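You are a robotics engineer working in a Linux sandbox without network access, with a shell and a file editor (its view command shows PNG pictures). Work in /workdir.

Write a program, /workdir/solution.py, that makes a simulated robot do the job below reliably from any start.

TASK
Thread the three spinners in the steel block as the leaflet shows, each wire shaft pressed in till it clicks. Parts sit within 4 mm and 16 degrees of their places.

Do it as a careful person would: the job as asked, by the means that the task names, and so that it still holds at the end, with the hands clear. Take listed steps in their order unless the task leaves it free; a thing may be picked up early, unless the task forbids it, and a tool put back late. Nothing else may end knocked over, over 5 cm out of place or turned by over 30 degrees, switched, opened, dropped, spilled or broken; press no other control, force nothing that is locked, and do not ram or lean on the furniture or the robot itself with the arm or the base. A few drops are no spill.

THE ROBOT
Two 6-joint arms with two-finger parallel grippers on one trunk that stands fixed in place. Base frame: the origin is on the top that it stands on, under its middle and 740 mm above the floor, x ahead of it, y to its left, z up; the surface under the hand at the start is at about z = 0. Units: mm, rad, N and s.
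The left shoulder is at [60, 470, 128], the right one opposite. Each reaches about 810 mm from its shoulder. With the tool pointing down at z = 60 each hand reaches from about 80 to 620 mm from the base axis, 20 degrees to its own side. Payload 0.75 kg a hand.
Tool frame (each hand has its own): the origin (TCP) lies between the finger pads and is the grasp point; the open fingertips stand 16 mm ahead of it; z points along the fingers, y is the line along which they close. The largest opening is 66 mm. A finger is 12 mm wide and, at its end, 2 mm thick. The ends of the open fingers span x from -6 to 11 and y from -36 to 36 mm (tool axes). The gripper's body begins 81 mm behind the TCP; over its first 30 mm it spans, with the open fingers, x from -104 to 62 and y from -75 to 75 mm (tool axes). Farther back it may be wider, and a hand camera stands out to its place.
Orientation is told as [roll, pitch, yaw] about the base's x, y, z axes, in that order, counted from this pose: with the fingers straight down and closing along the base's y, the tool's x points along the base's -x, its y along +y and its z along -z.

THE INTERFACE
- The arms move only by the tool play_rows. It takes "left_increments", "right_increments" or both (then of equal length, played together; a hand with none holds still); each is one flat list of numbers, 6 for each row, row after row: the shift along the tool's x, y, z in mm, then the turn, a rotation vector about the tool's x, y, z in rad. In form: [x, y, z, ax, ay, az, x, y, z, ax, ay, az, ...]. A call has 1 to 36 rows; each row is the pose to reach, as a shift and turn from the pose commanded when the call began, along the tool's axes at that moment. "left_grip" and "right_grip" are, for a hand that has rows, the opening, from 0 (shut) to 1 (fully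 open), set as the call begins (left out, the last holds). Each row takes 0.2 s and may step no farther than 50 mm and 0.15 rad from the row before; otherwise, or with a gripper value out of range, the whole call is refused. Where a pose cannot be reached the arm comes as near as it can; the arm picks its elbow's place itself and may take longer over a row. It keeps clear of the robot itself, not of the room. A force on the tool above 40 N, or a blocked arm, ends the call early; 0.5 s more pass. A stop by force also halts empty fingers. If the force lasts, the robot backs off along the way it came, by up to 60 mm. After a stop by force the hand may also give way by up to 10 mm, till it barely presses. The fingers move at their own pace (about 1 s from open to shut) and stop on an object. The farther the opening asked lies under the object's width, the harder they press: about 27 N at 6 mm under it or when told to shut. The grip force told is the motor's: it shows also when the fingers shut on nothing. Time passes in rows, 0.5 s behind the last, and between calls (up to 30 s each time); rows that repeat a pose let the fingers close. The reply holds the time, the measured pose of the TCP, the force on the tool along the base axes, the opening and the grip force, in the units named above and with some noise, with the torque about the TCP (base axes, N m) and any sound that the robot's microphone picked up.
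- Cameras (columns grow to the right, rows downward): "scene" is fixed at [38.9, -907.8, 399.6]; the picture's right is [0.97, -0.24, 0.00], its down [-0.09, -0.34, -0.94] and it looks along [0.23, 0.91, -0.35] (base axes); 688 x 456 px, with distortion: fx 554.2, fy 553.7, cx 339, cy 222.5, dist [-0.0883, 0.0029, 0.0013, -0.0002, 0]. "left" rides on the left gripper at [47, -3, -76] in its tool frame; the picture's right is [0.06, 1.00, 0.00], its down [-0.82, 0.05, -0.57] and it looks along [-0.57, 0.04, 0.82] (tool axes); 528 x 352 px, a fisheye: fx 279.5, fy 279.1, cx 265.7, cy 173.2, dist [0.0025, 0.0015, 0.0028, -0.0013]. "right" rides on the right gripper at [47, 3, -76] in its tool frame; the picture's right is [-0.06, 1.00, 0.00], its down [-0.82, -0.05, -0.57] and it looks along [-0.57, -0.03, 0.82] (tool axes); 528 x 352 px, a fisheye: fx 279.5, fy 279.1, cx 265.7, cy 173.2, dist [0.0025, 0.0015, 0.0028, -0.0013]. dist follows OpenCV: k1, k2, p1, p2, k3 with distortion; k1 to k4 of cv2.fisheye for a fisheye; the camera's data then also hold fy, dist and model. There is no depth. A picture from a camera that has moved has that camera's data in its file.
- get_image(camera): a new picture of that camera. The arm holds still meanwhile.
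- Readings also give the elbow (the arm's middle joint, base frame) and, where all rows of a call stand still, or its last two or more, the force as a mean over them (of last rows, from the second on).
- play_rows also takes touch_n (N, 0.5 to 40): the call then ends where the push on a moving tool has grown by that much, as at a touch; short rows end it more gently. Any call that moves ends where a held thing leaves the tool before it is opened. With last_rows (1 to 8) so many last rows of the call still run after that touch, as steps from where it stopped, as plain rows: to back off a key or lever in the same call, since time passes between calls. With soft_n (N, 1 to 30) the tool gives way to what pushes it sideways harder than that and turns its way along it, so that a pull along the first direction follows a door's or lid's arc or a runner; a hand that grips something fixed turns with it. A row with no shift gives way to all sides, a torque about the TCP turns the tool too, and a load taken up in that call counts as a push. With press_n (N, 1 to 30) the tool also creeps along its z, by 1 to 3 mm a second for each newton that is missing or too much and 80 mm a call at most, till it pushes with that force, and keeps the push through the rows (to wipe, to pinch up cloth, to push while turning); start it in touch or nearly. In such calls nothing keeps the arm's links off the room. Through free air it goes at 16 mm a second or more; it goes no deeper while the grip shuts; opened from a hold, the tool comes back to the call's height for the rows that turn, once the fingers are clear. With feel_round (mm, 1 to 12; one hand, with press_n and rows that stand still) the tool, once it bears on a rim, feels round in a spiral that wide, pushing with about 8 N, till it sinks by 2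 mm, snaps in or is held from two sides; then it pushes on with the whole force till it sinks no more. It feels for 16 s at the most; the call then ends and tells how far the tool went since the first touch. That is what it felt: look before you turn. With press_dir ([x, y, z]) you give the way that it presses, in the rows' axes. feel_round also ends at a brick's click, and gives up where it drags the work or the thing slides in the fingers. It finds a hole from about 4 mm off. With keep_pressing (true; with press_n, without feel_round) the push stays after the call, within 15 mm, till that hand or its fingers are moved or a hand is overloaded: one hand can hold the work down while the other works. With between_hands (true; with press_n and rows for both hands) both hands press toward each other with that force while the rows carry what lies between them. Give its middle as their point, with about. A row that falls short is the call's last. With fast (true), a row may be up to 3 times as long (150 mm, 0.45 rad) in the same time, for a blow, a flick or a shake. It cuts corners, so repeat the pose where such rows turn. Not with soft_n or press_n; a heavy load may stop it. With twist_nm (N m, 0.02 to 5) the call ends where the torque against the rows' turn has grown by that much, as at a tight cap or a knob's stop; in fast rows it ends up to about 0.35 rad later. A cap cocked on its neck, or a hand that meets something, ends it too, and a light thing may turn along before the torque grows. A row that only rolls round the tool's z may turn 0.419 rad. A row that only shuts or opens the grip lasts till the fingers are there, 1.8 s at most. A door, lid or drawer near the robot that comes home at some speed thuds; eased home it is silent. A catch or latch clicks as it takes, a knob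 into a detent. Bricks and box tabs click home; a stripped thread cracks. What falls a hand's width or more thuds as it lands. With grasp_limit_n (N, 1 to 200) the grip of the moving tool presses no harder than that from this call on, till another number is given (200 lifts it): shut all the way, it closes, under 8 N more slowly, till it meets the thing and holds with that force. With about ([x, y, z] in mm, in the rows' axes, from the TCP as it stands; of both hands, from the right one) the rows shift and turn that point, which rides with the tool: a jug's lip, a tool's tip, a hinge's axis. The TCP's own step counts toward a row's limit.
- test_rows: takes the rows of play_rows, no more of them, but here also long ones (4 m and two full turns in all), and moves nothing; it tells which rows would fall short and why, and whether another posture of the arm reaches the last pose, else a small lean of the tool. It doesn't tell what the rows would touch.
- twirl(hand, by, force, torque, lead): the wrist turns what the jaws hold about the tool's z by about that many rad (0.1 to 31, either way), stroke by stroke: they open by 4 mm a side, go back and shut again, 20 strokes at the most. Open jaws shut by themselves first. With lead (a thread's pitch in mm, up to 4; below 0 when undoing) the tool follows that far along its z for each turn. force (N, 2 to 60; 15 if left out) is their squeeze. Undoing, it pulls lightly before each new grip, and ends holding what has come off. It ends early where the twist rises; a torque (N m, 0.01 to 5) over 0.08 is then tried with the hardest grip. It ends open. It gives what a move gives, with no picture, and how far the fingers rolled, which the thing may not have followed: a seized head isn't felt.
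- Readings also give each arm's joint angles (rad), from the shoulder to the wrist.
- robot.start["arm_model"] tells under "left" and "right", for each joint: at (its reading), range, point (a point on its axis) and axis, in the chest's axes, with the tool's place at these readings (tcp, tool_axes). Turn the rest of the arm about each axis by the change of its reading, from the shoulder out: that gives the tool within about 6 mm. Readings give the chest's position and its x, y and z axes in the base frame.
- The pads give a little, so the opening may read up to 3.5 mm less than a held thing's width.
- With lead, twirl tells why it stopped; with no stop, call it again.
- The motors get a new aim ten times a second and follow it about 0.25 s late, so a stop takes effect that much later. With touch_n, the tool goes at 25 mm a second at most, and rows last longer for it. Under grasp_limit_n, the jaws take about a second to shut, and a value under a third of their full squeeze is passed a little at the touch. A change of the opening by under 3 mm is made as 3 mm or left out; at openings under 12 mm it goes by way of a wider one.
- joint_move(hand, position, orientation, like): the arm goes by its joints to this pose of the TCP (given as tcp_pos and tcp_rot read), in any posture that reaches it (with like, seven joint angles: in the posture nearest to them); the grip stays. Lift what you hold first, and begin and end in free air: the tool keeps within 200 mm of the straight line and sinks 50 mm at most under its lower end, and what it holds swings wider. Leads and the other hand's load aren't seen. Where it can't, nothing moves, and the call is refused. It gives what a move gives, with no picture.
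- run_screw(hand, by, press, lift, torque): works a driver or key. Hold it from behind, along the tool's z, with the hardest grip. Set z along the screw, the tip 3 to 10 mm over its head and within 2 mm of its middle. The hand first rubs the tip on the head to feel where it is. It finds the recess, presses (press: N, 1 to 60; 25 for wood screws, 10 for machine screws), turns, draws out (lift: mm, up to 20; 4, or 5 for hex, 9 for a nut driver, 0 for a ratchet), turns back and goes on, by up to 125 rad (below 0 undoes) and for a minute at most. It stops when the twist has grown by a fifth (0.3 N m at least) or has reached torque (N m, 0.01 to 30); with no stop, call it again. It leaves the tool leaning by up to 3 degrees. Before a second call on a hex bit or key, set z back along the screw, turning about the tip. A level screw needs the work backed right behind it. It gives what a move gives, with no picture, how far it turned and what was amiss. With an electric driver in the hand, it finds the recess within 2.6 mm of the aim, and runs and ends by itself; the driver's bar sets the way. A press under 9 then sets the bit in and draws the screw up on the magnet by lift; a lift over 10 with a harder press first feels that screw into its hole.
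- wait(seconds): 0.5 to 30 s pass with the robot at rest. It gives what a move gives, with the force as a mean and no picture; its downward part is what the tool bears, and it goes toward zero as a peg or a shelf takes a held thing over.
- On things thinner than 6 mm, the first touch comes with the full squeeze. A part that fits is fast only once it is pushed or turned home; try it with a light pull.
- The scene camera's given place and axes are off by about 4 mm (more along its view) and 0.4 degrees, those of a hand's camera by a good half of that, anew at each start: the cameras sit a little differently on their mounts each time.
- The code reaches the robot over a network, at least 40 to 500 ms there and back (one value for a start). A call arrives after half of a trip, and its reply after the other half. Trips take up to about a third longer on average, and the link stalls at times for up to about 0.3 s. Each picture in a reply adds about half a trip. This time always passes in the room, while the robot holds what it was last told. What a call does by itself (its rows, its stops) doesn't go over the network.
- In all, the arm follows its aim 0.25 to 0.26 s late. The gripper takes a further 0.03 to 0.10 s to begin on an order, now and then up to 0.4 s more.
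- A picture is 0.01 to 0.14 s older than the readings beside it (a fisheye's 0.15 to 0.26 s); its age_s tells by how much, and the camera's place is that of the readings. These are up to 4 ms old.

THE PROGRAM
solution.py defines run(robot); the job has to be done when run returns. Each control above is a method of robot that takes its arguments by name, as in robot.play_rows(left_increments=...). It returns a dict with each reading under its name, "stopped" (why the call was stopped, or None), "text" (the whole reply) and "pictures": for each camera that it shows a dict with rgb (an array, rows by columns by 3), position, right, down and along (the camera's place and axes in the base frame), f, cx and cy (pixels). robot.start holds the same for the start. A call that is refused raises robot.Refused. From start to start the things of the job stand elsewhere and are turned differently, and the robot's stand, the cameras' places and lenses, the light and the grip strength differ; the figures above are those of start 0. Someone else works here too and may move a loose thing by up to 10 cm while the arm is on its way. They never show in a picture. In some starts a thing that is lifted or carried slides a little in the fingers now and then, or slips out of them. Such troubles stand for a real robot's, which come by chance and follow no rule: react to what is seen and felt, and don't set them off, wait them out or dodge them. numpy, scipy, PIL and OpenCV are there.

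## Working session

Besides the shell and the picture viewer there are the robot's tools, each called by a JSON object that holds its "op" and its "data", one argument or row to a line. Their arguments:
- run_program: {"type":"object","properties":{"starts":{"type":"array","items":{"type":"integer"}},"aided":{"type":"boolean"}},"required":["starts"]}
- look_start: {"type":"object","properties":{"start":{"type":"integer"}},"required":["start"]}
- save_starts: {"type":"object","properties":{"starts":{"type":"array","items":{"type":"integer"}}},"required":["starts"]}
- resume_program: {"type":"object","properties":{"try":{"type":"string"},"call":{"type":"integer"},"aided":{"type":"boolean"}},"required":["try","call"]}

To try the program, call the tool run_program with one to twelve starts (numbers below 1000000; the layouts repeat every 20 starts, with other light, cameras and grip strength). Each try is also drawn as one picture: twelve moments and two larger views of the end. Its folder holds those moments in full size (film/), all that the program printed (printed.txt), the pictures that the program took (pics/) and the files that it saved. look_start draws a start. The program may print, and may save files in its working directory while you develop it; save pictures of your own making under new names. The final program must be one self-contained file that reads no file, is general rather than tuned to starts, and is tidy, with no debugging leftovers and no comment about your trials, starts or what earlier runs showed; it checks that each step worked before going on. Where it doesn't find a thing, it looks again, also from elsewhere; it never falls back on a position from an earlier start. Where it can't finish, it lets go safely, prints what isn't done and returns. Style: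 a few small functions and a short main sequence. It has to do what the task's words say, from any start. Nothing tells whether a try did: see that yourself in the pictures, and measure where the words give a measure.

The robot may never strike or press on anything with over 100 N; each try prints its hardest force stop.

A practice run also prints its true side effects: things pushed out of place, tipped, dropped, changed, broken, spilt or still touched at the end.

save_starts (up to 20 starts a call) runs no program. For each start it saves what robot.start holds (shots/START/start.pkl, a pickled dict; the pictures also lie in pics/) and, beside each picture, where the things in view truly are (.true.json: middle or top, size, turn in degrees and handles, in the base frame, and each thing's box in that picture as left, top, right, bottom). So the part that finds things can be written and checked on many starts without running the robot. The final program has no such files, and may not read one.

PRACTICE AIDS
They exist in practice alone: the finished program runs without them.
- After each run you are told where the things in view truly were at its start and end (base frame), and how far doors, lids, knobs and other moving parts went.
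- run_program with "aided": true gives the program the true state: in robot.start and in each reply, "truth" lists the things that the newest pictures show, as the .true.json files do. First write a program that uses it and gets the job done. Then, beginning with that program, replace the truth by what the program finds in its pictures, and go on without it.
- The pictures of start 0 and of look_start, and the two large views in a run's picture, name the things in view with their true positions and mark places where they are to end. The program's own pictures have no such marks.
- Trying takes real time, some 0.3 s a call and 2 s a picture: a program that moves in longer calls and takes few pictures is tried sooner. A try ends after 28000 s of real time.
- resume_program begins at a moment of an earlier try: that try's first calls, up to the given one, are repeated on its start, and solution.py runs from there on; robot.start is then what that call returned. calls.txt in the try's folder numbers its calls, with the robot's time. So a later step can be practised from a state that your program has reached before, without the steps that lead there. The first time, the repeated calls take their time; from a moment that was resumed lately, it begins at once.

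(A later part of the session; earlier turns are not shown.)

{"op": "run_program", "data": {
  "starts": [216,200,201,202,203,204,207,210,212,214,215,218]
}}

```text
start 216: the program ran to its end; ended at 2730 s after 1089 calls; force stops 0; side effects: none; picture: runs/055_start216/film.png
truly, at the start (base frame, mm): steel threading block middle [289.0, -59.0, 11.0], turned 178.0 degrees; spinner skirt middle [346.0, 231.0, 36.0], turned 0.0 degrees; brass bullet weight middle [295.0, 173.0, 30.0], turned -172.0 degrees; spinner bead middle [261.0, -343.0, 26.0], turned -83.0 degrees; spinner bead middle [249.0, -252.0, 26.0], turned -83.0 degrees; spinner blade middle [431.0, -269.0, 11.0], turned -93.0 degrees; spinner bead middle [304.0, -268.0, 26.0], turned -83.0 degrees; spinner skirt middle [372.0, 172.0, 41.0], turned -89.0 degrees; brass bullet weight middle [295.0, 280.0, 25.0], turned 19.0 degrees; spinner bead middle [310.0, -314.0, 26.0], turned -83.0 degrees; spinner blade middle [273.0, -393.0, 9.0], turned 2.0 degrees; spinner bead middle [243.0, -207.0, 26.0], turned -83.0 degrees; spinner skirt middle [318.0, 400.0, 12.0], turned -35.0 degrees; brass bullet weight middle [384.0, 353.0, 7.0], turned -178.0 degrees; spinner bead middle [298.0, -223.0, 26.0], turned -83.0 degrees; spinner blade middle [337.0, -358.0, 11.0], turned -172.0 degrees
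truly, at the end (base frame, mm): steel threading block middle [289.0, -59.0, 11.0], turned 178.0 degrees; spinner skirt middle [384.0, -62.0, 53.0], turned -152.0 degrees; brass bullet weight middle [290.0, 168.0, 30.0], turned -161.0 degrees; spinner bead middle [261.0, -343.0, 26.0], turned -83.0 degrees; spinner bead middle [249.0, -252.0, 26.0], turned -83.0 degrees; spinner blade middle [431.0, -269.0, 11.0], turned -93.0 degrees; spinner bead middle [304.0, -268.0, 26.0], turned -83.0 degrees; spinner skirt middle [289.0, -59.0, 53.0], turned 125.0 degrees; brass bullet weight middle [384.0, -61.0, 90.0], turned 20.0 degrees; spinner bead middle [310.0, -314.0, 26.0], turned -83.0 degrees; spinner blade middle [273.0, -393.0, 9.0], turned 2.0 degrees; spinner bead middle [243.0, -207.0, 26.0], turned -83.0 degrees; spinner skirt middle [194.0, -56.0, 53.0], turned -120.0 degrees; brass bullet weight middle [289.0, -59.0, 90.0], turned 35.0 degrees; spinner bead middle [298.0, -223.0, 26.0], turned -83.0 degrees; spinner blade middle [337.0, -358.0, 11.0], turned -172.0 degrees
Trouble: the brass weight sticks on its peg
Trouble: the brass weight sticks on its peg
Trouble: the brass weight sticks on its peg
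Trouble: the brass weight sticks on its peg
Trouble: the brass weight sticks on its peg
Trouble: the brass weight sticks on its peg
Trouble: the brass weight sticks on its peg
Trouble: the brass weight sticks on its peg
Not finished: given up after 7 attempts.
Missing at the purple label: white bead, purple bead, silver blade, red bead
Missing at the green label: yellow bead, gold blade, red bead
Missing at the orange label: brass weight, black bead, gold blade, white bead

start 200: the program ran to its end; ended at 2493 s after 1058 calls; force stops 0; side effects: none; picture: runs/055_start200/film.png
truly, at the start (base frame, mm): steel threading block middle [308.0, 65.0, 11.0], turned 4.0 degrees; spinner skirt middle [263.0, 113.0, 23.0], turned -125.0 degrees; brass bullet weight middle [359.0, 159.0, 25.0], turned 41.0 degrees; spinner bead middle [259.0, -414.0, 26.0], turned -72.0 degrees; spinner bead middle [231.0, -326.0, 26.0], turned -72.0 degrees; spinner blade middle [451.0, -315.0, 8.0], turned 40.0 degrees; spinner bead middle [288.0, -332.0, 26.0], turned -72.0 degrees; spinner skirt middle [321.0, 261.0, 36.0], turned -170.0 degrees; brass bullet weight middle [415.0, 126.0, 7.0], turned 12.0 degrees; spinner bead middle [302.0, -376.0, 26.0], turned -72.0 degrees; spinner blade middle [382.0, -240.0, 17.0], turned 29.0 degrees; spinner bead middle [217.0, -282.0, 26.0], turned -72.0 degrees; spinner skirt middle [352.0, 349.0, 36.0], turned 129.0 degrees; brass bullet weight middle [461.0, 239.0, 13.0], turned 157.0 degrees; spinner bead middle [274.0, -289.0, 26.0], turned -72.0 degrees; spinner blade middle [362.0, -445.0, 5.0], turned 117.0 degrees
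truly, at the end (base frame, mm): steel threading block middle [308.0, 65.0, 11.0], turned 4.0 degrees; spinner skirt middle [213.0, 59.0, 53.0], turned -42.0 degrees; brass bullet weight middle [308.0, 66.0, 90.0], turned 2.0 degrees; spinner bead middle [403.0, 71.0, 133.0], turned -134.0 degrees; spinner bead middle [212.0, 59.0, 121.0], turned 34.0 degrees; spinner blade middle [223.0, 56.0, 116.0], turned -106.0 degrees; spinner bead middle [308.0, 65.0, 133.0], turned -109.0 degrees; spinner skirt middle [308.0, 65.0, 53.0], turned 86.0 degrees; brass bullet weight middle [213.0, 59.0, 90.0], turned 101.0 degrees; spinner bead middle [307.0, 66.0, 109.0], turned -33.0 degrees; spinner blade middle [318.0, 63.0, 104.0], turned -103.0 degrees; spinner bead middle [213.0, 59.0, 145.0], turned -145.0 degrees; spinner skirt middle [403.0, 72.0, 53.0], turned 164.0 degrees; brass bullet weight middle [403.0, 72.0, 90.0], turned 136.0 degrees; spinner bead middle [402.0, 72.0, 109.0], turned 61.0 degrees; spinner blade middle [413.0, 68.0, 104.0], turned -111.0 degrees
The three spinners are threaded.

start 201: the program ran to its end; ended at 2414 s after 1118 calls; force stops 0; side effects: none; picture: runs/055_start201/film.png
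truly, at the start (base frame, mm): steel threading block middle [345.0, -17.0, 11.0], turned -66.0 degrees; spinner skirt middle [294.0, 195.0, 38.0], turned 72.0 degrees; brass bullet weight middle [270.0, 340.0, 25.0], turned 135.0 degrees; spinner bead middle [266.0, -394.0, 26.0], turned -68.0 degrees; spinner bead middle [232.0, -309.0, 26.0], turned -68.0 degrees; spinner blade middle [366.0, -393.0, 9.0], turned 51.0 degrees; spinner bead middle [289.0, -311.0, 26.0], turned -68.0 degrees; spinner skirt middle [373.0, 185.0, 36.0], turned -92.0 degrees; brass bullet weight middle [264.0, 243.0, 25.0], turned -78.0 degrees; spinner bead middle [306.0, -353.0, 26.0], turned -68.0 degrees; spinner blade middle [460.0, -356.0, 7.0], turned 113.0 degrees; spinner bead middle [214.0, -266.0, 26.0], turned -68.0 degrees; spinner skirt middle [396.0, 338.0, 36.0], turned -42.0 degrees; brass bullet weight middle [324.0, 276.0, 25.0], turned -171.0 degrees; spinner bead middle [271.0, -268.0, 26.0], turned -68.0 degrees; spinner blade middle [385.0, -197.0, 9.0], turned 111.0 degrees
truly, at the end (base frame, mm): steel threading block middle [345.0, -17.0, 11.0], turned -66.0 degrees; spinner skirt middle [307.0, 70.0, 53.0], turned -20.0 degrees; brass bullet weight middle [307.0, 69.0, 90.0], turned 128.0 degrees; spinner bead middle [306.0, 70.0, 109.0], turned 85.0 degrees; spinner bead middle [306.0, 70.0, 121.0], turned 78.0 degrees; spinner blade middle [308.0, 59.0, 116.0], turned -171.0 degrees; spinner bead middle [345.0, -17.0, 133.0], turned -58.0 degrees; spinner skirt middle [345.0, -17.0, 53.0], turned 100.0 degrees; brass bullet weight middle [346.0, -17.0, 90.0], turned 40.0 degrees; spinner bead middle [346.0, -17.0, 109.0], turned -130.0 degrees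; spinner blade middle [346.0, -28.0, 104.0], turned -179.0 degrees; spinner bead middle [307.0, 70.0, 145.0], turned 87.0 degrees; spinner skirt middle [383.0, -104.0, 53.0], turned 71.0 degrees; brass bullet weight middle [384.0, -104.0, 90.0], turned 135.0 degrees; spinner bead middle [384.0, -104.0, 109.0], turned -154.0 degrees; spinner blade middle [384.0, -115.0, 104.0], turned -179.0 degrees
Trouble: the green skirt is not where it was
The three spinners are threaded.

start 202: the program ran to its end; ended at 2393 s after 1067 calls; force stops 0; side effects: none; picture: runs/055_start202/film.png
truly, at the start (base frame, mm): steel threading block middle [313.0, 48.0, 11.0], turned -23.0 degrees; spinner skirt middle [293.0, 269.0, 36.0], turned 6.0 degrees; brass bullet weight middle [252.0, 342.0, 25.0], turned -144.0 degrees; spinner bead middle [168.0, -346.0, 26.0], turned -80.0 degrees; spinner bead middle [151.0, -255.0, 26.0], turned -80.0 degrees; spinner blade middle [334.0, -238.0, 9.0], turned 99.0 degrees; spinner bead middle [206.0, -268.0, 26.0], turned -80.0 degrees; spinner skirt middle [359.0, 93.0, 12.0], turned 71.0 degrees; brass bullet weight middle [307.0, 401.0, 25.0], turned 108.0 degrees; spinner bead middle [215.0, -314.0, 26.0], turned -80.0 degrees; spinner blade middle [341.0, -295.0, 9.0], turned 152.0 degrees; spinner bead middle [143.0, -210.0, 26.0], turned -80.0 degrees; spinner skirt middle [226.0, 242.0, 36.0], turned 12.0 degrees; brass bullet weight middle [343.0, 398.0, 25.0], turned 19.0 degrees; spinner bead middle [198.0, -223.0, 26.0], turned -80.0 degrees; spinner blade middle [302.0, -108.0, 5.0], turned 171.0 degrees
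truly, at the end (base frame, mm): steel threading block middle [313.0, 48.0, 11.0], turned -23.0 degrees; spinner skirt middle [226.0, 85.0, 53.0], turned -21.0 degrees; brass bullet weight middle [226.0, 86.0, 90.0], turned -168.0 degrees; spinner bead middle [400.0, 10.0, 133.0], turned 20.0 degrees; spinner bead middle [225.0, 85.0, 121.0], turned 144.0 degrees; spinner blade middle [233.0, 77.0, 116.0], turned -137.0 degrees; spinner bead middle [226.0, 85.0, 145.0], turned 19.0 degrees; spinner skirt middle [313.0, 48.0, 53.0], turned -3.0 degrees; brass bullet weight middle [314.0, 48.0, 90.0], turned 146.0 degrees; spinner bead middle [313.0, 48.0, 109.0], turned 34.0 degrees; spinner blade middle [320.0, 39.0, 104.0], turned -138.0 degrees; spinner bead middle [313.0, 48.0, 133.0], turned -1.0 degrees; spinner skirt middle [400.0, 10.0, 53.0], turned -134.0 degrees; brass bullet weight middle [400.0, 11.0, 90.0], turned 32.0 degrees; spinner bead middle [400.0, 11.0, 109.0], turned -17.0 degrees; spinner blade middle [408.0, 3.0, 104.0], turned -135.0 degrees
The three spinners are threaded.

start 203: the program ran to its end; ended at 2327 s after 1124 calls; force stops 0; side effects: none; picture: runs/055_start203/film.png
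truly, at the start (base frame, mm): steel threading block middle [302.0, -6.0, 11.0], turned -135.0 degrees; spinner skirt middle [332.0, 230.0, 36.0], turned -129.0 degrees; brass bullet weight middle [385.0, 300.0, 25.0], turned -45.0 degrees; spinner bead middle [227.0, -322.0, 26.0], turned -85.0 degrees; spinner bead middle [220.0, -231.0, 26.0], turned -85.0 degrees; spinner blade middle [346.0, -216.0, 20.0], turned -65.0 degrees; spinner bead middle [274.0, -249.0, 26.0], turned -85.0 degrees; spinner skirt middle [407.0, 104.0, 12.0], turned -3.0 degrees; brass bullet weight middle [303.0, 295.0, 25.0], turned -44.0 degrees; spinner bead middle [277.0, -295.0, 26.0], turned -85.0 degrees; spinner blade middle [394.0, -266.0, 17.0], turned 15.0 degrees; spinner bead middle [216.0, -185.0, 26.0], turned -85.0 degrees; spinner skirt middle [310.0, 347.0, 36.0], turned -46.0 degrees; brass bullet weight middle [461.0, 246.0, 7.0], turned 87.0 degrees; spinner bead middle [270.0, -203.0, 26.0], turned -85.0 degrees; spinner blade middle [451.0, -163.0, 8.0], turned -6.0 degrees
truly, at the end (base frame, mm): steel threading block middle [302.0, -6.0, 11.0], turned -135.0 degrees; spinner skirt middle [369.0, 62.0, 53.0], turned 7.0 degrees; brass bullet weight middle [302.0, -5.0, 90.0], turned 29.0 degrees; spinner bead middle [235.0, -73.0, 133.0], turned 179.0 degrees; spinner bead middle [369.0, 61.0, 121.0], turned 145.0 degrees; spinner blade middle [359.0, 57.0, 116.0], turned 112.0 degrees; spinner bead middle [302.0, -6.0, 133.0], turned -29.0 degrees; spinner skirt middle [302.0, -6.0, 53.0], turned 65.0 degrees; brass bullet weight middle [235.0, -74.0, 90.0], turned -136.0 degrees; spinner bead middle [302.0, -6.0, 109.0], turned -96.0 degrees; spinner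 blade middle [225.0, -78.0, 104.0], turned 117.0 degrees; spinner bead middle [369.0, 61.0, 145.0], turned -75.0 degrees; spinner skirt middle [235.0, -73.0, 53.0], turned -28.0 degrees; brass bullet weight middle [369.0, 62.0, 90.0], turned 153.0 degrees; spinner bead middle [235.0, -73.0, 109.0], turned 115.0 degrees; spinner blade middle [292.0, -10.0, 104.0], turned 113.0 degrees
Trouble: stopped in row 9 (right hand): the held thing left the tool; the commanded pose is now the measured one
The three spinners are threaded.

start 204: the program ran to its end; ended at 2393 s after 1135 calls; force stops 0; side effects: none; picture: runs/055_start204/film.png
truly, at the start (base frame, mm): steel threading block middle [319.0, -45.0, 11.0], turned 140.0 degrees; spinner skirt middle [391.0, 244.0, 36.0], turned 79.0 degrees; brass bullet weight middle [402.0, 331.0, 25.0], turned 113.0 degrees; spinner bead middle [198.0, -369.0, 26.0], turned -82.0 degrees; spinner bead middle [186.0, -278.0, 26.0], turned -82.0 degrees; spinner blade middle [365.0, -281.0, 11.0], turned -85.0 degrees; spinner bead middle [241.0, -294.0, 26.0], turned -82.0 degrees; spinner skirt middle [242.0, 168.0, 36.0], turned 56.0 degrees; brass bullet weight middle [471.0, 178.0, 7.0], turned 90.0 degrees; spinner bead middle [247.0, -339.0, 26.0], turned -82.0 degrees; spinner blade middle [375.0, -196.0, 9.0], turned 83.0 degrees; spinner bead middle [180.0, -232.0, 26.0], turned -82.0 degrees; spinner skirt middle [302.0, 433.0, 12.0], turned -161.0 degrees; brass bullet weight middle [261.0, 241.0, 25.0], turned 22.0 degrees; spinner bead middle [235.0, -248.0, 26.0], turned -82.0 degrees; spinner blade middle [276.0, -219.0, 17.0], turned 173.0 degrees
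truly, at the end (base frame, mm): steel threading block middle [319.0, -45.0, 11.0], turned 140.0 degrees; spinner skirt middle [391.0, -106.0, 53.0], turned 130.0 degrees; brass bullet weight middle [319.0, -45.0, 90.0], turned -159.0 degrees; spinner bead middle [246.0, 17.0, 133.0], turned 169.0 degrees; spinner bead middle [391.0, -107.0, 121.0], turned -94.0 degrees; spinner blade middle [386.0, -97.0, 116.0], turned 27.0 degrees; spinner bead middle [391.0, -106.0, 145.0], turned 31.0 degrees; spinner skirt middle [319.0, -45.0, 53.0], turned 81.0 degrees; brass bullet weight middle [246.0, 17.0, 90.0], turned 140.0 degrees; spinner bead middle [319.0, -45.0, 109.0], turned -127.0 degrees; spinner blade middle [242.0, 26.0, 104.0], turned 25.0 degrees; spinner bead middle [318.0, -45.0, 133.0], turned -118.0 degrees; spinner skirt middle [246.0, 16.0, 53.0], turned -80.0 degrees; brass bullet weight middle [391.0, -107.0, 90.0], turned -94.0 degrees; spinner bead middle [246.0, 17.0, 109.0], turned -85.0 degrees; spinner blade middle [314.0, -35.0, 104.0], turned 28.0 degrees
The three spinners are threaded.

start 207: the program ran to its end; ended at 2502 s after 1073 calls; force stops 0; side effects: none; picture: runs/055_start207/film.png
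truly, at the start (base frame, mm): steel threading block middle [308.0, 54.0, 11.0], turned -165.0 degrees; spinner skirt middle [416.0, 314.0, 36.0], turned 83.0 degrees; brass bullet weight middle [362.0, 215.0, 25.0], turned 56.0 degrees; spinner bead middle [197.0, -255.0, 26.0], turned -117.0 degrees; spinner bead middle [238.0, -173.0, 26.0], turned -117.0 degrees; spinner blade middle [405.0, -298.0, 5.0], turned -29.0 degrees; spinner bead middle [274.0, -217.0, 26.0], turned -117.0 degrees; spinner skirt middle [340.0, 313.0, 36.0], turned 144.0 degrees; brass bullet weight middle [472.0, 419.0, 7.0], turned 14.0 degrees; spinner bead middle [254.0, -258.0, 26.0], turned -117.0 degrees; spinner blade middle [333.0, -222.0, 17.0], turned 130.0 degrees; spinner bead middle [259.0, -132.0, 26.0], turned -117.0 degrees; spinner skirt middle [354.0, 476.0, 12.0], turned -86.0 degrees; brass bullet weight middle [283.0, 221.0, 25.0], turned 175.0 degrees; spinner bead middle [295.0, -175.0, 26.0], turned -117.0 degrees; spinner blade middle [390.0, -185.0, 16.0], turned -30.0 degrees
truly, at the end (base frame, mm): steel threading block middle [308.0, 54.0, 11.0], turned -165.0 degrees; spinner skirt middle [400.0, 79.0, 53.0], turned 122.0 degrees; brass bullet weight middle [308.0, 55.0, 90.0], turned -72.0 degrees; spinner bead middle [401.0, 79.0, 109.0], turned -140.0 degrees; spinner bead middle [401.0, 79.0, 121.0], turned -14.0 degrees; spinner blade middle [389.0, 80.0, 116.0], turned 83.0 degrees; spinner bead middle [308.0, 54.0, 133.0], turned 56.0 degrees; spinner skirt middle [308.0, 54.0, 53.0], turned 108.0 degrees; brass bullet weight middle [217.0, 30.0, 90.0], turned -125.0 degrees; spinner bead middle [309.0, 55.0, 109.0], turned 69.0 degrees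; spinner blade middle [298.0, 56.0, 104.0], turned 84.0 degrees; spinner bead middle [400.0, 79.0, 145.0], turned -50.0 degrees; spinner skirt middle [217.0, 30.0, 53.0], turned -156.0 degrees; brass bullet weight middle [400.0, 79.0, 90.0], turned -122.0 degrees; spinner bead middle [217.0, 30.0, 109.0], turned 57.0 degrees; spinner blade middle [206.0, 31.0, 104.0], turned 84.0 degrees
The three spinners are threaded.

start 210: the program ran to its end; ended at 2714 s after 1217 calls; force stops 0; side effects: none; picture: runs/055_start210/film.png
truly, at the start (base frame, mm): steel threading block middle [393.0, 45.0, 11.0], turned 74.0 degrees; spinner skirt middle [311.0, 467.0, 12.0], turned -165.0 degrees; brass bullet weight middle [344.0, 353.0, 25.0], turned -73.0 degrees; spinner bead middle [271.0, -297.0, 26.0], turned -87.0 degrees; spinner bead middle [266.0, -205.0, 26.0], turned -87.0 degrees; spinner blade middle [482.0, -229.0, 8.0], turned -11.0 degrees; spinner bead middle [319.0, -226.0, 26.0], turned -87.0 degrees; spinner skirt middle [297.0, 279.0, 36.0], turned -83.0 degrees; brass bullet weight middle [473.0, 213.0, 25.0], turned -85.0 degrees; spinner bead middle [321.0, -272.0, 26.0], turned -87.0 degrees; spinner blade middle [418.0, -324.0, 9.0], turned -68.0 degrees; spinner bead middle [264.0, -159.0, 26.0], turned -87.0 degrees; spinner skirt middle [389.0, 263.0, 36.0], turned -144.0 degrees; brass bullet weight middle [389.0, 356.0, 25.0], turned -40.0 degrees; spinner bead middle [317.0, -180.0, 26.0], turned -87.0 degrees; spinner blade middle [462.0, -186.0, 9.0], turned 119.0 degrees
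truly, at the end (base frame, mm): steel threading block middle [393.0, 45.0, 11.0], turned 74.0 degrees; spinner skirt middle [366.0, -46.0, 53.0], turned 67.0 degrees; brass bullet weight middle [420.0, 135.0, 90.0], turned 57.0 degrees; spinner bead middle [420.0, 136.0, 133.0], turned -135.0 degrees; spinner bead middle [367.0, -47.0, 121.0], turned 164.0 degrees; spinner blade middle [373.0, -38.0, 116.0], turned -39.0 degrees; spinner bead middle [367.0, -46.0, 145.0], turned -32.0 degrees; spinner skirt middle [393.0, 45.0, 53.0], turned -39.0 degrees; brass bullet weight middle [394.0, 45.0, 90.0], turned -112.0 degrees; spinner bead middle [393.0, 45.0, 109.0], turned 38.0 degrees; spinner blade middle [426.0, 145.0, 104.0], turned -36.0 degrees; spinner bead middle [393.0, 45.0, 133.0], turned -168.0 degrees; spinner skirt middle [420.0, 136.0, 53.0], turned -89.0 degrees; brass bullet weight middle [367.0, -47.0, 90.0], turned 107.0 degrees; spinner bead middle [420.0, 135.0, 109.0], turned -22.0 degrees; spinner blade middle [400.0, 53.0, 104.0], turned -39.0 degrees
Trouble: the brass weight is not where it was
Trouble: the silver blade is not where it was
The three spinners are threaded.

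start 212: the program ran to its end; ended at 2408 s after 1176 calls; force stops 0; side effects: none; picture: runs/055_start212/film.png
truly, at the start (base frame, mm): steel threading block middle [281.0, 22.0, 11.0], turned 123.0 degrees; spinner skirt middle [222.0, 285.0, 36.0], turned -79.0 degrees; brass bullet weight middle [178.0, 394.0, 25.0], turned 123.0 degrees; spinner bead middle [220.0, -295.0, 26.0], turned -91.0 degrees; spinner bead middle [221.0, -203.0, 26.0], turned -91.0 degrees; spinner blade middle [410.0, -198.0, 6.0], turned -171.0 degrees; spinner bead middle [273.0, -227.0, 26.0], turned -91.0 degrees; spinner skirt middle [282.0, 263.0, 36.0], turned 156.0 degrees; brass bullet weight middle [334.0, 205.0, 25.0], turned 151.0 degrees; spinner bead middle [272.0, -273.0, 26.0], turned -91.0 degrees; spinner blade middle [339.0, -369.0, 5.0], turned 4.0 degrees; spinner bead middle [222.0, -157.0, 26.0], turned -91.0 degrees; spinner skirt middle [225.0, 375.0, 36.0], turned -24.0 degrees; brass bullet weight middle [386.0, 356.0, 7.0], turned -91.0 degrees; spinner bead middle [274.0, -181.0, 26.0], turned -91.0 degrees; spinner blade middle [261.0, -329.0, 9.0], turned -55.0 degrees
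truly, at the end (base frame, mm): steel threading block middle [281.0, 22.0, 11.0], turned 123.0 degrees; spinner skirt middle [332.0, -58.0, 53.0], turned 169.0 degrees; brass bullet weight middle [281.0, 23.0, 90.0], turned 154.0 degrees; spinner bead middle [230.0, 103.0, 133.0], turned -165.0 degrees; spinner bead middle [332.0, -58.0, 121.0], turned -146.0 degrees; spinner blade middle [330.0, -47.0, 116.0], turned 13.0 degrees; spinner bead middle [333.0, -57.0, 145.0], turned 15.0 degrees; spinner skirt middle [281.0, 22.0, 53.0], turned 148.0 degrees; brass bullet weight middle [229.0, 102.0, 90.0], turned 7.0 degrees; spinner bead middle [282.0, 22.0, 109.0], turned 127.0 degrees; spinner blade middle [279.0, 33.0, 104.0], turned 11.0 degrees; spinner bead middle [281.0, 22.0, 133.0], turned 127.0 degrees; spinner skirt middle [230.0, 103.0, 53.0], turned 88.0 degrees; brass bullet weight middle [332.0, -57.0, 90.0], turned -167.0 degrees; spinner bead middle [230.0, 102.0, 109.0], turned -32.0 degrees; spinner blade middle [228.0, 113.0, 104.0], turned 12.0 degrees
Trouble: stopped in row 6 (right hand): the held thing left the tool; the commanded pose is now the measured one
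The three spinners are threaded.

start 214: the program ran to its end; ended at 2237 s after 1106 calls; force stops 0; side effects: none; picture: runs/055_start214/film.png
truly, at the start (base frame, mm): steel threading block middle [304.0, -25.0, 11.0], turned 165.0 degrees; spinner skirt middle [418.0, 287.0, 36.0], turned 25.0 degrees; brass bullet weight middle [331.0, 377.0, 7.0], turned 18.0 degrees; spinner bead middle [202.0, -287.0, 26.0], turned -116.0 degrees; spinner bead middle [243.0, -204.0, 26.0], turned -116.0 degrees; spinner blade middle [466.0, -210.0, 5.0], turned 116.0 degrees; spinner bead middle [280.0, -248.0, 26.0], turned -116.0 degrees; spinner skirt middle [322.0, 240.0, 36.0], turned 104.0 degrees; brass bullet weight middle [334.0, 162.0, 25.0], turned 63.0 degrees; spinner bead middle [259.0, -289.0, 26.0], turned -116.0 degrees; spinner blade middle [358.0, -329.0, 17.0], turned -174.0 degrees; spinner bead middle [264.0, -163.0, 26.0], turned -116.0 degrees; spinner skirt middle [421.0, 418.0, 12.0], turned -40.0 degrees; brass bullet weight middle [436.0, 186.0, 25.0], turned -107.0 degrees; spinner bead middle [300.0, -207.0, 26.0], turned -116.0 degrees; spinner blade middle [358.0, -171.0, 9.0], turned 108.0 degrees
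truly, at the end (base frame, mm): steel threading block middle [304.0, -25.0, 11.0], turned 165.0 degrees; spinner skirt middle [396.0, -50.0, 53.0], turned 71.0 degrees; brass bullet weight middle [212.0, 0.0, 90.0], turned 172.0 degrees; spinner bead middle [212.0, 0.0, 133.0], turned 49.0 degrees; spinner bead middle [396.0, -49.0, 121.0], turned -175.0 degrees; spinner blade middle [387.0, -43.0, 116.0], turned 54.0 degrees; spinner bead middle [396.0, -50.0, 145.0], turned 38.0 degrees; spinner skirt middle [304.0, -25.0, 53.0], turned -73.0 degrees; brass bullet weight middle [395.0, -49.0, 90.0], turned -83.0 degrees; spinner bead middle [304.0, -25.0, 109.0], turned 135.0 degrees; spinner blade middle [204.0, 7.0, 104.0], turned 52.0 degrees; spinner bead middle [304.0, -25.0, 133.0], turned -70.0 degrees; spinner skirt middle [212.0, 0.0, 53.0], turned -55.0 degrees; brass bullet weight middle [304.0, -24.0, 90.0], turned 15.0 degrees; spinner bead middle [212.0, 0.0, 109.0], turned -168.0 degrees; spinner blade middle [296.0, -18.0, 104.0], turned 48.0 degrees
The three spinners are threaded.

start 215: the program ran to its end; ended at 2660 s after 1185 calls; force stops 0; side effects: none; picture: runs/055_start215/film.png
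truly, at the start (base frame, mm): steel threading block middle [346.0, 19.0, 11.0], turned 146.0 degrees; spinner skirt middle [358.0, 257.0, 41.0], turned -88.0 degrees; brass bullet weight middle [333.0, 312.0, 25.0], turned 48.0 degrees; spinner bead middle [252.0, -357.0, 26.0], turned -91.0 degrees; spinner bead middle [253.0, -265.0, 26.0], turned -91.0 degrees; spinner blade middle [450.0, -173.0, 5.0], turned 65.0 degrees; spinner bead middle [305.0, -289.0, 26.0], turned -91.0 degrees; spinner skirt middle [381.0, 203.0, 36.0], turned -59.0 degrees; brass bullet weight middle [351.0, 149.0, 13.0], turned 148.0 degrees; spinner bead middle [304.0, -335.0, 26.0], turned -91.0 degrees; spinner blade middle [415.0, -227.0, 17.0], turned 154.0 degrees; spinner bead middle [254.0, -219.0, 26.0], turned -91.0 degrees; spinner skirt middle [304.0, 186.0, 38.0], turned -38.0 degrees; brass bullet weight middle [429.0, 354.0, 25.0], turned 166.0 degrees; spinner bead middle [306.0, -243.0, 26.0], turned -91.0 degrees; spinner blade middle [235.0, -166.0, 9.0], turned 170.0 degrees
truly, at the end (base frame, mm): steel threading block middle [346.0, 20.0, 11.0], turned 146.0 degrees; spinner skirt middle [425.0, -33.0, 53.0], turned -20.0 degrees; brass bullet weight middle [425.0, -34.0, 90.0], turned -87.0 degrees; spinner bead middle [267.0, 73.0, 133.0], turned -130.0 degrees; spinner bead middle [426.0, -33.0, 121.0], turned -86.0 degrees; spinner blade middle [420.0, -24.0, 116.0], turned 30.0 degrees; spinner bead middle [346.0, 19.0, 133.0], turned -79.0 degrees; spinner skirt middle [346.0, 20.0, 53.0], turned 2.0 degrees; brass bullet weight middle [268.0, 72.0, 90.0], turned -110.0 degrees; spinner bead middle [346.0, 19.0, 109.0], turned 31.0 degrees; spinner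 blade middle [339.0, 28.0, 104.0], turned 38.0 degrees; spinner bead middle [425.0, -33.0, 145.0], turned -35.0 degrees; spinner skirt middle [267.0, 72.0, 53.0], turned -152.0 degrees; brass bullet weight middle [346.0, 19.0, 90.0], turned 2.0 degrees; spinner bead middle [268.0, 72.0, 109.0], turned -125.0 degrees; spinner blade middle [262.0, 82.0, 104.0], turned 29.0 degrees
Trouble: the fingers missed the gold blade
The three spinners are threaded.

start 218: the program ran to its end; ended at 2061 s after 1058 calls; force stops 0; side effects: none; picture: runs/055_start218/film.png
truly, at the start (base frame, mm): steel threading block middle [365.0, -14.0, 11.0], turned -115.0 degrees; spinner skirt middle [332.0, 307.0, 36.0], turned -66.0 degrees; brass bullet weight middle [219.0, 193.0, 25.0], turned -171.0 degrees; spinner bead middle [256.0, -342.0, 26.0], turned -96.0 degrees; spinner bead middle [266.0, -250.0, 26.0], turned -96.0 degrees; spinner blade middle [460.0, -438.0, 8.0], turned 120.0 degrees; spinner bead middle [315.0, -279.0, 26.0], turned -96.0 degrees; spinner skirt middle [248.0, 281.0, 36.0], turned -14.0 degrees; brass bullet weight middle [256.0, 165.0, 7.0], turned -11.0 degrees; spinner bead middle [311.0, -324.0, 26.0], turned -96.0 degrees; spinner blade middle [327.0, -375.0, 12.0], turned -166.0 degrees; spinner bead middle [271.0, -204.0, 26.0], turned -96.0 degrees; spinner skirt middle [341.0, 165.0, 36.0], turned -26.0 degrees; brass bullet weight middle [391.0, 157.0, 25.0], turned -158.0 degrees; spinner bead middle [320.0, -233.0, 26.0], turned -96.0 degrees; spinner blade middle [345.0, -184.0, 12.0], turned 24.0 degrees
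truly, at the end (base frame, mm): steel threading block middle [365.0, -14.0, 11.0], turned -115.0 degrees; spinner skirt middle [405.0, 72.0, 53.0], turned -83.0 degrees; spinner bead middle [324.0, -100.0, 133.0], turned -91.0 degrees; spinner bead middle [405.0, 72.0, 121.0], turned -59.0 degrees; spinner blade middle [398.0, 64.0, 116.0], turned 136.0 degrees; spinner bead middle [405.0, 72.0, 145.0], turned -118.0 degrees; spinner skirt middle [365.0, -14.0, 53.0], turned -116.0 degrees; brass bullet weight middle [406.0, 72.0, 90.0], turned 67.0 degrees; spinner bead middle [365.0, -14.0, 109.0], turned -137.0 degrees; spinner blade middle [317.0, -107.0, 104.0], turned 134.0 degrees; spinner bead middle [365.0, -14.0, 133.0], turned 136.0 degrees; spinner skirt middle [325.0, -100.0, 53.0], turned 44.0 degrees; brass bullet weight middle [365.0, -15.0, 90.0], turned -107.0 degrees; spinner bead middle [324.0, -100.0, 109.0], turned -159.0 degrees; spinner blade middle [357.0, -22.0, 104.0], turned 134.0 degrees; spinner bead middle [405.0, 72.0, 109.0], turned -57.0 degrees
The three spinners are threaded.
```

```bash
cd /workdir && cp -r src src_055; grep -H '>>' runs/055*/log.txt | grep -v 'heard: snap' | cut -c1-200; grep -H '!!!!!' runs/055*/log.txt | cut -c1-230; for d in runs/055*; do echo -n "$d snaps $(grep -c 'heard: snap' $d/log.txt) laydown $(grep -c 'lay down' $d/log.txt) narrow $(grep -c 'narrow way' $d/log.txt) taken $(grep -c TAKEN $d/log.txt) hovers $(grep -c hover $d/log.txt) turns $(grep -c ' turn ' $d/log.txt) "; grep '=====' $d/log.txt | grep cpu | tail -1 | sed 's/.*cpu/cpu/'; done
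```

```text
runs/055_start203/log.txt: 1475    >> stopped in row 9 (right hand): the held thing left the tool; the commanded pose is now the measured one
runs/055_start212/log.txt: 1421    >> heard: thud
runs/055_start212/log.txt: 1421    >> stopped in row 6 (right hand): the held thing left the tool; the commanded pose is now the measured one
runs/055_start201/log.txt:  620 !!!!! the green skirt is not where it was ['attempt', 'fetch', 'pick_up', 'look_and_plan']
runs/055_start203/log.txt: 1475 !!!!! stopped in row 9 (right hand): the held thing left the tool; the commanded pose is now the measured one ['attempt', 'fetch', 'pick_up', 'lift_clear', 'line', 'follow', 'send', 'play']
runs/055_start210/log.txt:  814 !!!!! the brass weight is not where it was ['attempt', 'fetch', 'pick_up', 'look_and_plan']
runs/055_start210/log.txt: 2181 !!!!! the silver blade is not where it was ['attempt', 'turn_blade', 'look_and_plan']
runs/055_start212/log.txt: 1421 !!!!! stopped in row 6 (right hand): the held thing left the tool; the commanded pose is now the measured one ['attempt', 'put_on', 'search', 'take_aim', 'pictures_from', 'travel', 'swing', 'follow'
runs/055_start215/log.txt: 1689 !!!!! the fingers missed the gold blade ['attempt', 'turn_blade', 'close_on']
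runs/055_start216/log.txt:  906 !!!!! the brass weight sticks on its peg ['attempt', 'fetch', 'pick_up', 'lift_clear']
runs/055_start216/log.txt: 1357 !!!!! the brass weight sticks on its peg ['attempt', 'fetch', 'pick_up', 'lift_clear']
runs/055_start216/log.txt: 1580 !!!!! the brass weight sticks on its peg ['attempt', 'fetch', 'pick_up', 'lift_clear']
runs/055_start216/log.txt: 1818 !!!!! the brass weight sticks on its peg ['attempt', 'fetch', 'pick_up', 'lift_clear']
runs/055_start216/log.txt: 2041 !!!!! the brass weight sticks on its peg ['attempt', 'fetch', 'pick_up', 'lift_clear']
runs/055_start216/log.txt: 2264 !!!!! the brass weight sticks on its peg ['attempt', 'fetch', 'pick_up', 'lift_clear']
runs/055_start216/log.txt: 2483 !!!!! the brass weight sticks on its peg ['attempt', 'fetch', 'pick_up', 'lift_clear']
runs/055_start216/log.txt: 2711 !!!!! the brass weight sticks on its peg ['attempt', 'fetch', 'pick_up', 'lift_clear']
runs/055_start200 snaps 3 laydown 2 narrow 2 taken 0 hovers 20 turns 4 cpu 170 calls 993
runs/055_start201 snaps 3 laydown 1 narrow 0 taken 0 hovers 24 turns 1 cpu 144 calls 1057
runs/055_start202 snaps 3 laydown 2 narrow 0 taken 0 hovers 22 turns 3 cpu 136 calls 994
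runs/055_start203 snaps 3 laydown 2 narrow 0 taken 0 hovers 22 turns 2 cpu 153 calls 1063
runs/055_start204 snaps 3 laydown 2 narrow 0 taken 0 hovers 25 turns 3 cpu 157 calls 1077
runs/055_start207 snaps 3 laydown 3 narrow 1 taken 0 hovers 23 turns 2 cpu 152 calls 1012
runs/055_start210 snaps 3 laydown 4 narrow 1 taken 1 hovers 20 turns 3 cpu 182 calls 1156
runs/055_start212 snaps 3 laydown 4 narrow 1 taken 1 hovers 22 turns 3 cpu 186 calls 1116
runs/055_start214 snaps 3 laydown 3 narrow 1 taken 0 hovers 24 turns 3 cpu 177 calls 1044
runs/055_start215 snaps 3 laydown 1 narrow 0 taken 0 hovers 23 turns 4 cpu 155 calls 1120
runs/055_start216 snaps 3 laydown 0 narrow 0 taken 0 hovers 11 turns 0 cpu 74 calls 528
runs/055_start218 snaps 3 laydown 1 narrow 0 taken 0 hovers 28 turns 1 cpu 135 calls 963
```

```bash
cd /workdir && grep -B12 -A22 'held thing left' runs/055_start203/log.txt | cut -c1-190 | grep -v '!!!!!' | head -50; echo; grep -B12 -A22 'held thing left' runs/055_start212/log.txt | cut -c1-190 | grep -v '!!!!!' | head -50
```

```text
 1409    depth 5.5 [-0.0 -0.1  0.3]
 1411    depth 9.5 [-0.1  0.2  0.5]
 1416    apart [3.4 0.1] [-0.9  0.7  2.5]
 1421   seated [1.0 0.0 1.9] 7.3
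 1435   on station score 0.44 match 0.56 off [ 1.8 -0.6 -1.7] tilt 2.5 heading 4.7 #84
 1441 ===== align orange {}
 1441 ===== green gold blade cpu 98 calls 697
 1441  plan right gold blade at [ 445.5 -151.0   14.2] tilt 116 cost 5.7 w8 op21 lean 80 slant 37 pad [-0.0 10.5]
 1450   sharpen gold blade score 0.41 match 0.59 moved [ 0.6  1.3 -0.7] turned 3.3 tilt 119.3 low 0.1 #85
 1450   replanned right gold blade at [ 446.4 -149.2   12.4] tilt 119 cost 8.0 w8 op21 lean 90 slant 31 pad [-0.0 12.5]
 1472   shut 7.3 off [-0.1  0.4  0.4] [-0.1 -0.0 -0.2]
 1472   in hand y -0.4 #86
 1475    >> stopped in row 9 (right hand): the held thing left the tool; the commanded pose is now the measured one
 1609  plan right gold blade at [ 457.3 -129.4   14.5] tilt 117 cost 9.1 w8 op21 lean 90 slant 34 pad [-0.0 12.5]
 1609  shift right gold blade at [ 457.3 -129.4   14.5] tilt 117 cost 0.1 w8 op21 lean -110 slant 7 pad [ 2.5 10.5]
 1628   sharpen gold blade score 0.46 match 0.60 moved [-0.2 -0.4 -0.1] turned 1.0 tilt 117.4 low 1.7 #87
 1628   replanned right gold blade at [ 457.4 -129.7   14.1] tilt 117 cost 0.2 w8 op21 lean -110 slant 7 pad [ 2.5 10.5]
 1641   shut 7.3 off [ 0.0 -0.7 -1.2] [ 0.0 -0.2 -0.1]
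 1641   in hand y 0.7 #88
 1643    loose score 0.40 match 0.57 moved [0.1 0.0 0.5] turned [0.2 1.7 1.6] 
 1643   held score 0.43 match 0.57 moved [ 0.2  0.0 -0.5] turned [0.3 0.1 3.0] y 0.02 lean -110 op 7.3 #89
 1643   lay down [ 407.1 -434.3   13.9] tilt 116
 1671  plan right gold blade at [ 407.5 -434.5   14.6] tilt 116 cost 4.5 w8 op21 lean 80 slant 36 pad [ 2.5 10.5]
 1680   sharpen gold blade score 0.39 match 0.58 moved [-1.5 -2.5 -2.0] turned 3.2 tilt 118.6 low -0.6 #90
 1680   replanned right gold blade at [ 405.3 -437.0   11.7] tilt 119 cost 5.6 w8 op21 lean 80 slant 39 pad [ 0.0 10.5]
 1693   shut 7.3 off [0.4 0.7 0.9] [-0.0 -0.1  0.3]
 1693   in hand y -0.7 #91
 1695    loose score 0.34 match 0.53 moved [-0.6 -0.3 -1.2] turned [-0.8  1.5  1.5] 
 1695   held score 0.34 match 0.53 moved [-0.4 -0.1  0.5] turned [-0.4  0.0  1.8] y -0.12 lean 80 op 7.3 #92
 1695   descent cost 4.0 heading -54 above 5
 1712    loose score 0.77 match 0.85 moved [ 1.3 -0.2 -0.3] turned [-0.0  0.5 -5.4] 
 1712   held score 0.75 match 0.85 moved [ 0.3 -0.0 -0.6] turned [ 0.2 -0.0 -5.9] y -0.04 lean 80 op 7.3 #93
 1712   target match 0.30 moved [-0.6  0.9  0.0] #94
 1712   descent cost 4.1 heading -60 above 5
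 1721   hover [0.1 0.6 3.1]

 1376   seated [ 0.4 -0.3  0.2] 11.7
 1387   on station score 0.60 match 0.62 off [ 0.5 -0.6  1.3] tilt 2.9 heading -100.6 #88
 1392 ===== green gold blade cpu 96 calls 697
 1392  plan right gold blade at [ 336.7 -386.4    2.3] tilt 50 cost 5.9 w8 op21 lean 40 slant 10 pad [ 5.0 12.5]
 1402   sharpen gold blade score 0.52 match 0.61 moved [ 0.4 -1.1 -0.3] turned 1.0 tilt 50.2 low -1.2 #89
 1402   replanned right gold blade at [ 337.0 -387.4    1.8] tilt 50 cost 5.9 w8 op21 lean 40 slant 10 pad [ 5.0 12.5]
 1415   shut 7.1 off [ 0.8 -0.3  0.8] [ 0.3  0.1 -0.1]
 1415   in hand y 0.4 #90
 1417    loose score 0.43 match 0.57 moved [-0.7  0.2  3.3] turned [ 0.1 -2.8  0.2] 
 1417   held score 0.42 match 0.56 moved [-0.3  0.2  1.6] turned [ 0.3 -0.0  0.1] y 0.15 lean 40 op 7.1 #91
 1417   descent cost 3.1 heading 138 above 3
 1421    >> heard: thud
 1421    >> stopped in row 6 (right hand): the held thing left the tool; the commanded pose is now the measured one
 1567   on station score 0.01 match 0.09 off [ 0.5 -0.5 -0.7] tilt 1.0 heading 47.4 #92
 1574   on station score 0.02 match 0.11 off [-0.6 -2.3 30.2] tilt 0.2 heading 153.4 #93
 1582  plan right gold blade at [ 339.5 -398.0   13.1] tilt 117 cost 5.2 w8 op21 lean 80 slant 37 pad [-0.0 10.5]
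 1590   sharpen gold blade score 0.37 match 0.49 moved [ 0.3 -0.8  0.2] turned 2.3 tilt 118.4 low 0.3 #94
 1590   replanned right gold blade at [ 339.6 -399.2   12.7] tilt 118 cost 5.6 w8 op21 lean 80 slant 38 pad [-0.0 10.5]
 1602   shut 7.1 off [-0.1  0.6  1.0] [-0.1 -0.1 -0.3]
 1602   in hand y -0.6 #95
 1604    loose score 0.36 match 0.50 moved [-0.0 -0.0 -1.4] turned [-0.9  1.5  1.1] 
 1604   held score 0.36 match 0.49 moved [ 0.0  0.1 -0.1] turned [-0.4  0.0  1.4] y 0.05 lean 80 op 7.1 #96
 1604   descent cost 4.5 heading -30 above 5
 1621    loose score 0.56 match 0.68 moved [0.6 0.3 0.2] turned [ 0.1  0.1 -7.3] 
 1621   held score 0.56 match 0.68 moved [0.2 0.2 0.1] turned [-0.1 -0.0 -6.9] y 0.23 lean 80 op 7.1 #97
 1621   target match 0.30 moved [-1.1 -0.3  0.0] #98
 1621   descent cost 4.7 heading -36 above 5
 1630   hover [ 0.5 -0.1  2.6]
 1632    depth 2 [0.4 0.3 2.6]
 1634    depth 5.5 [0.1 0.4 2.2]
 1636    depth 9.5 [-0.5  0.7  3.3]
 1641    apart [ 1.6 -0.5] [ 0.4  0.2 -0.5]
 1645   seated [-0.1  0.0  2.1] 7.1
 1663   on station score 0.31 match 0.43 off [ 0.9  0.5 -0.4] tilt 2.1 heading -36.2 #99
 1669 ===== align green {}
```

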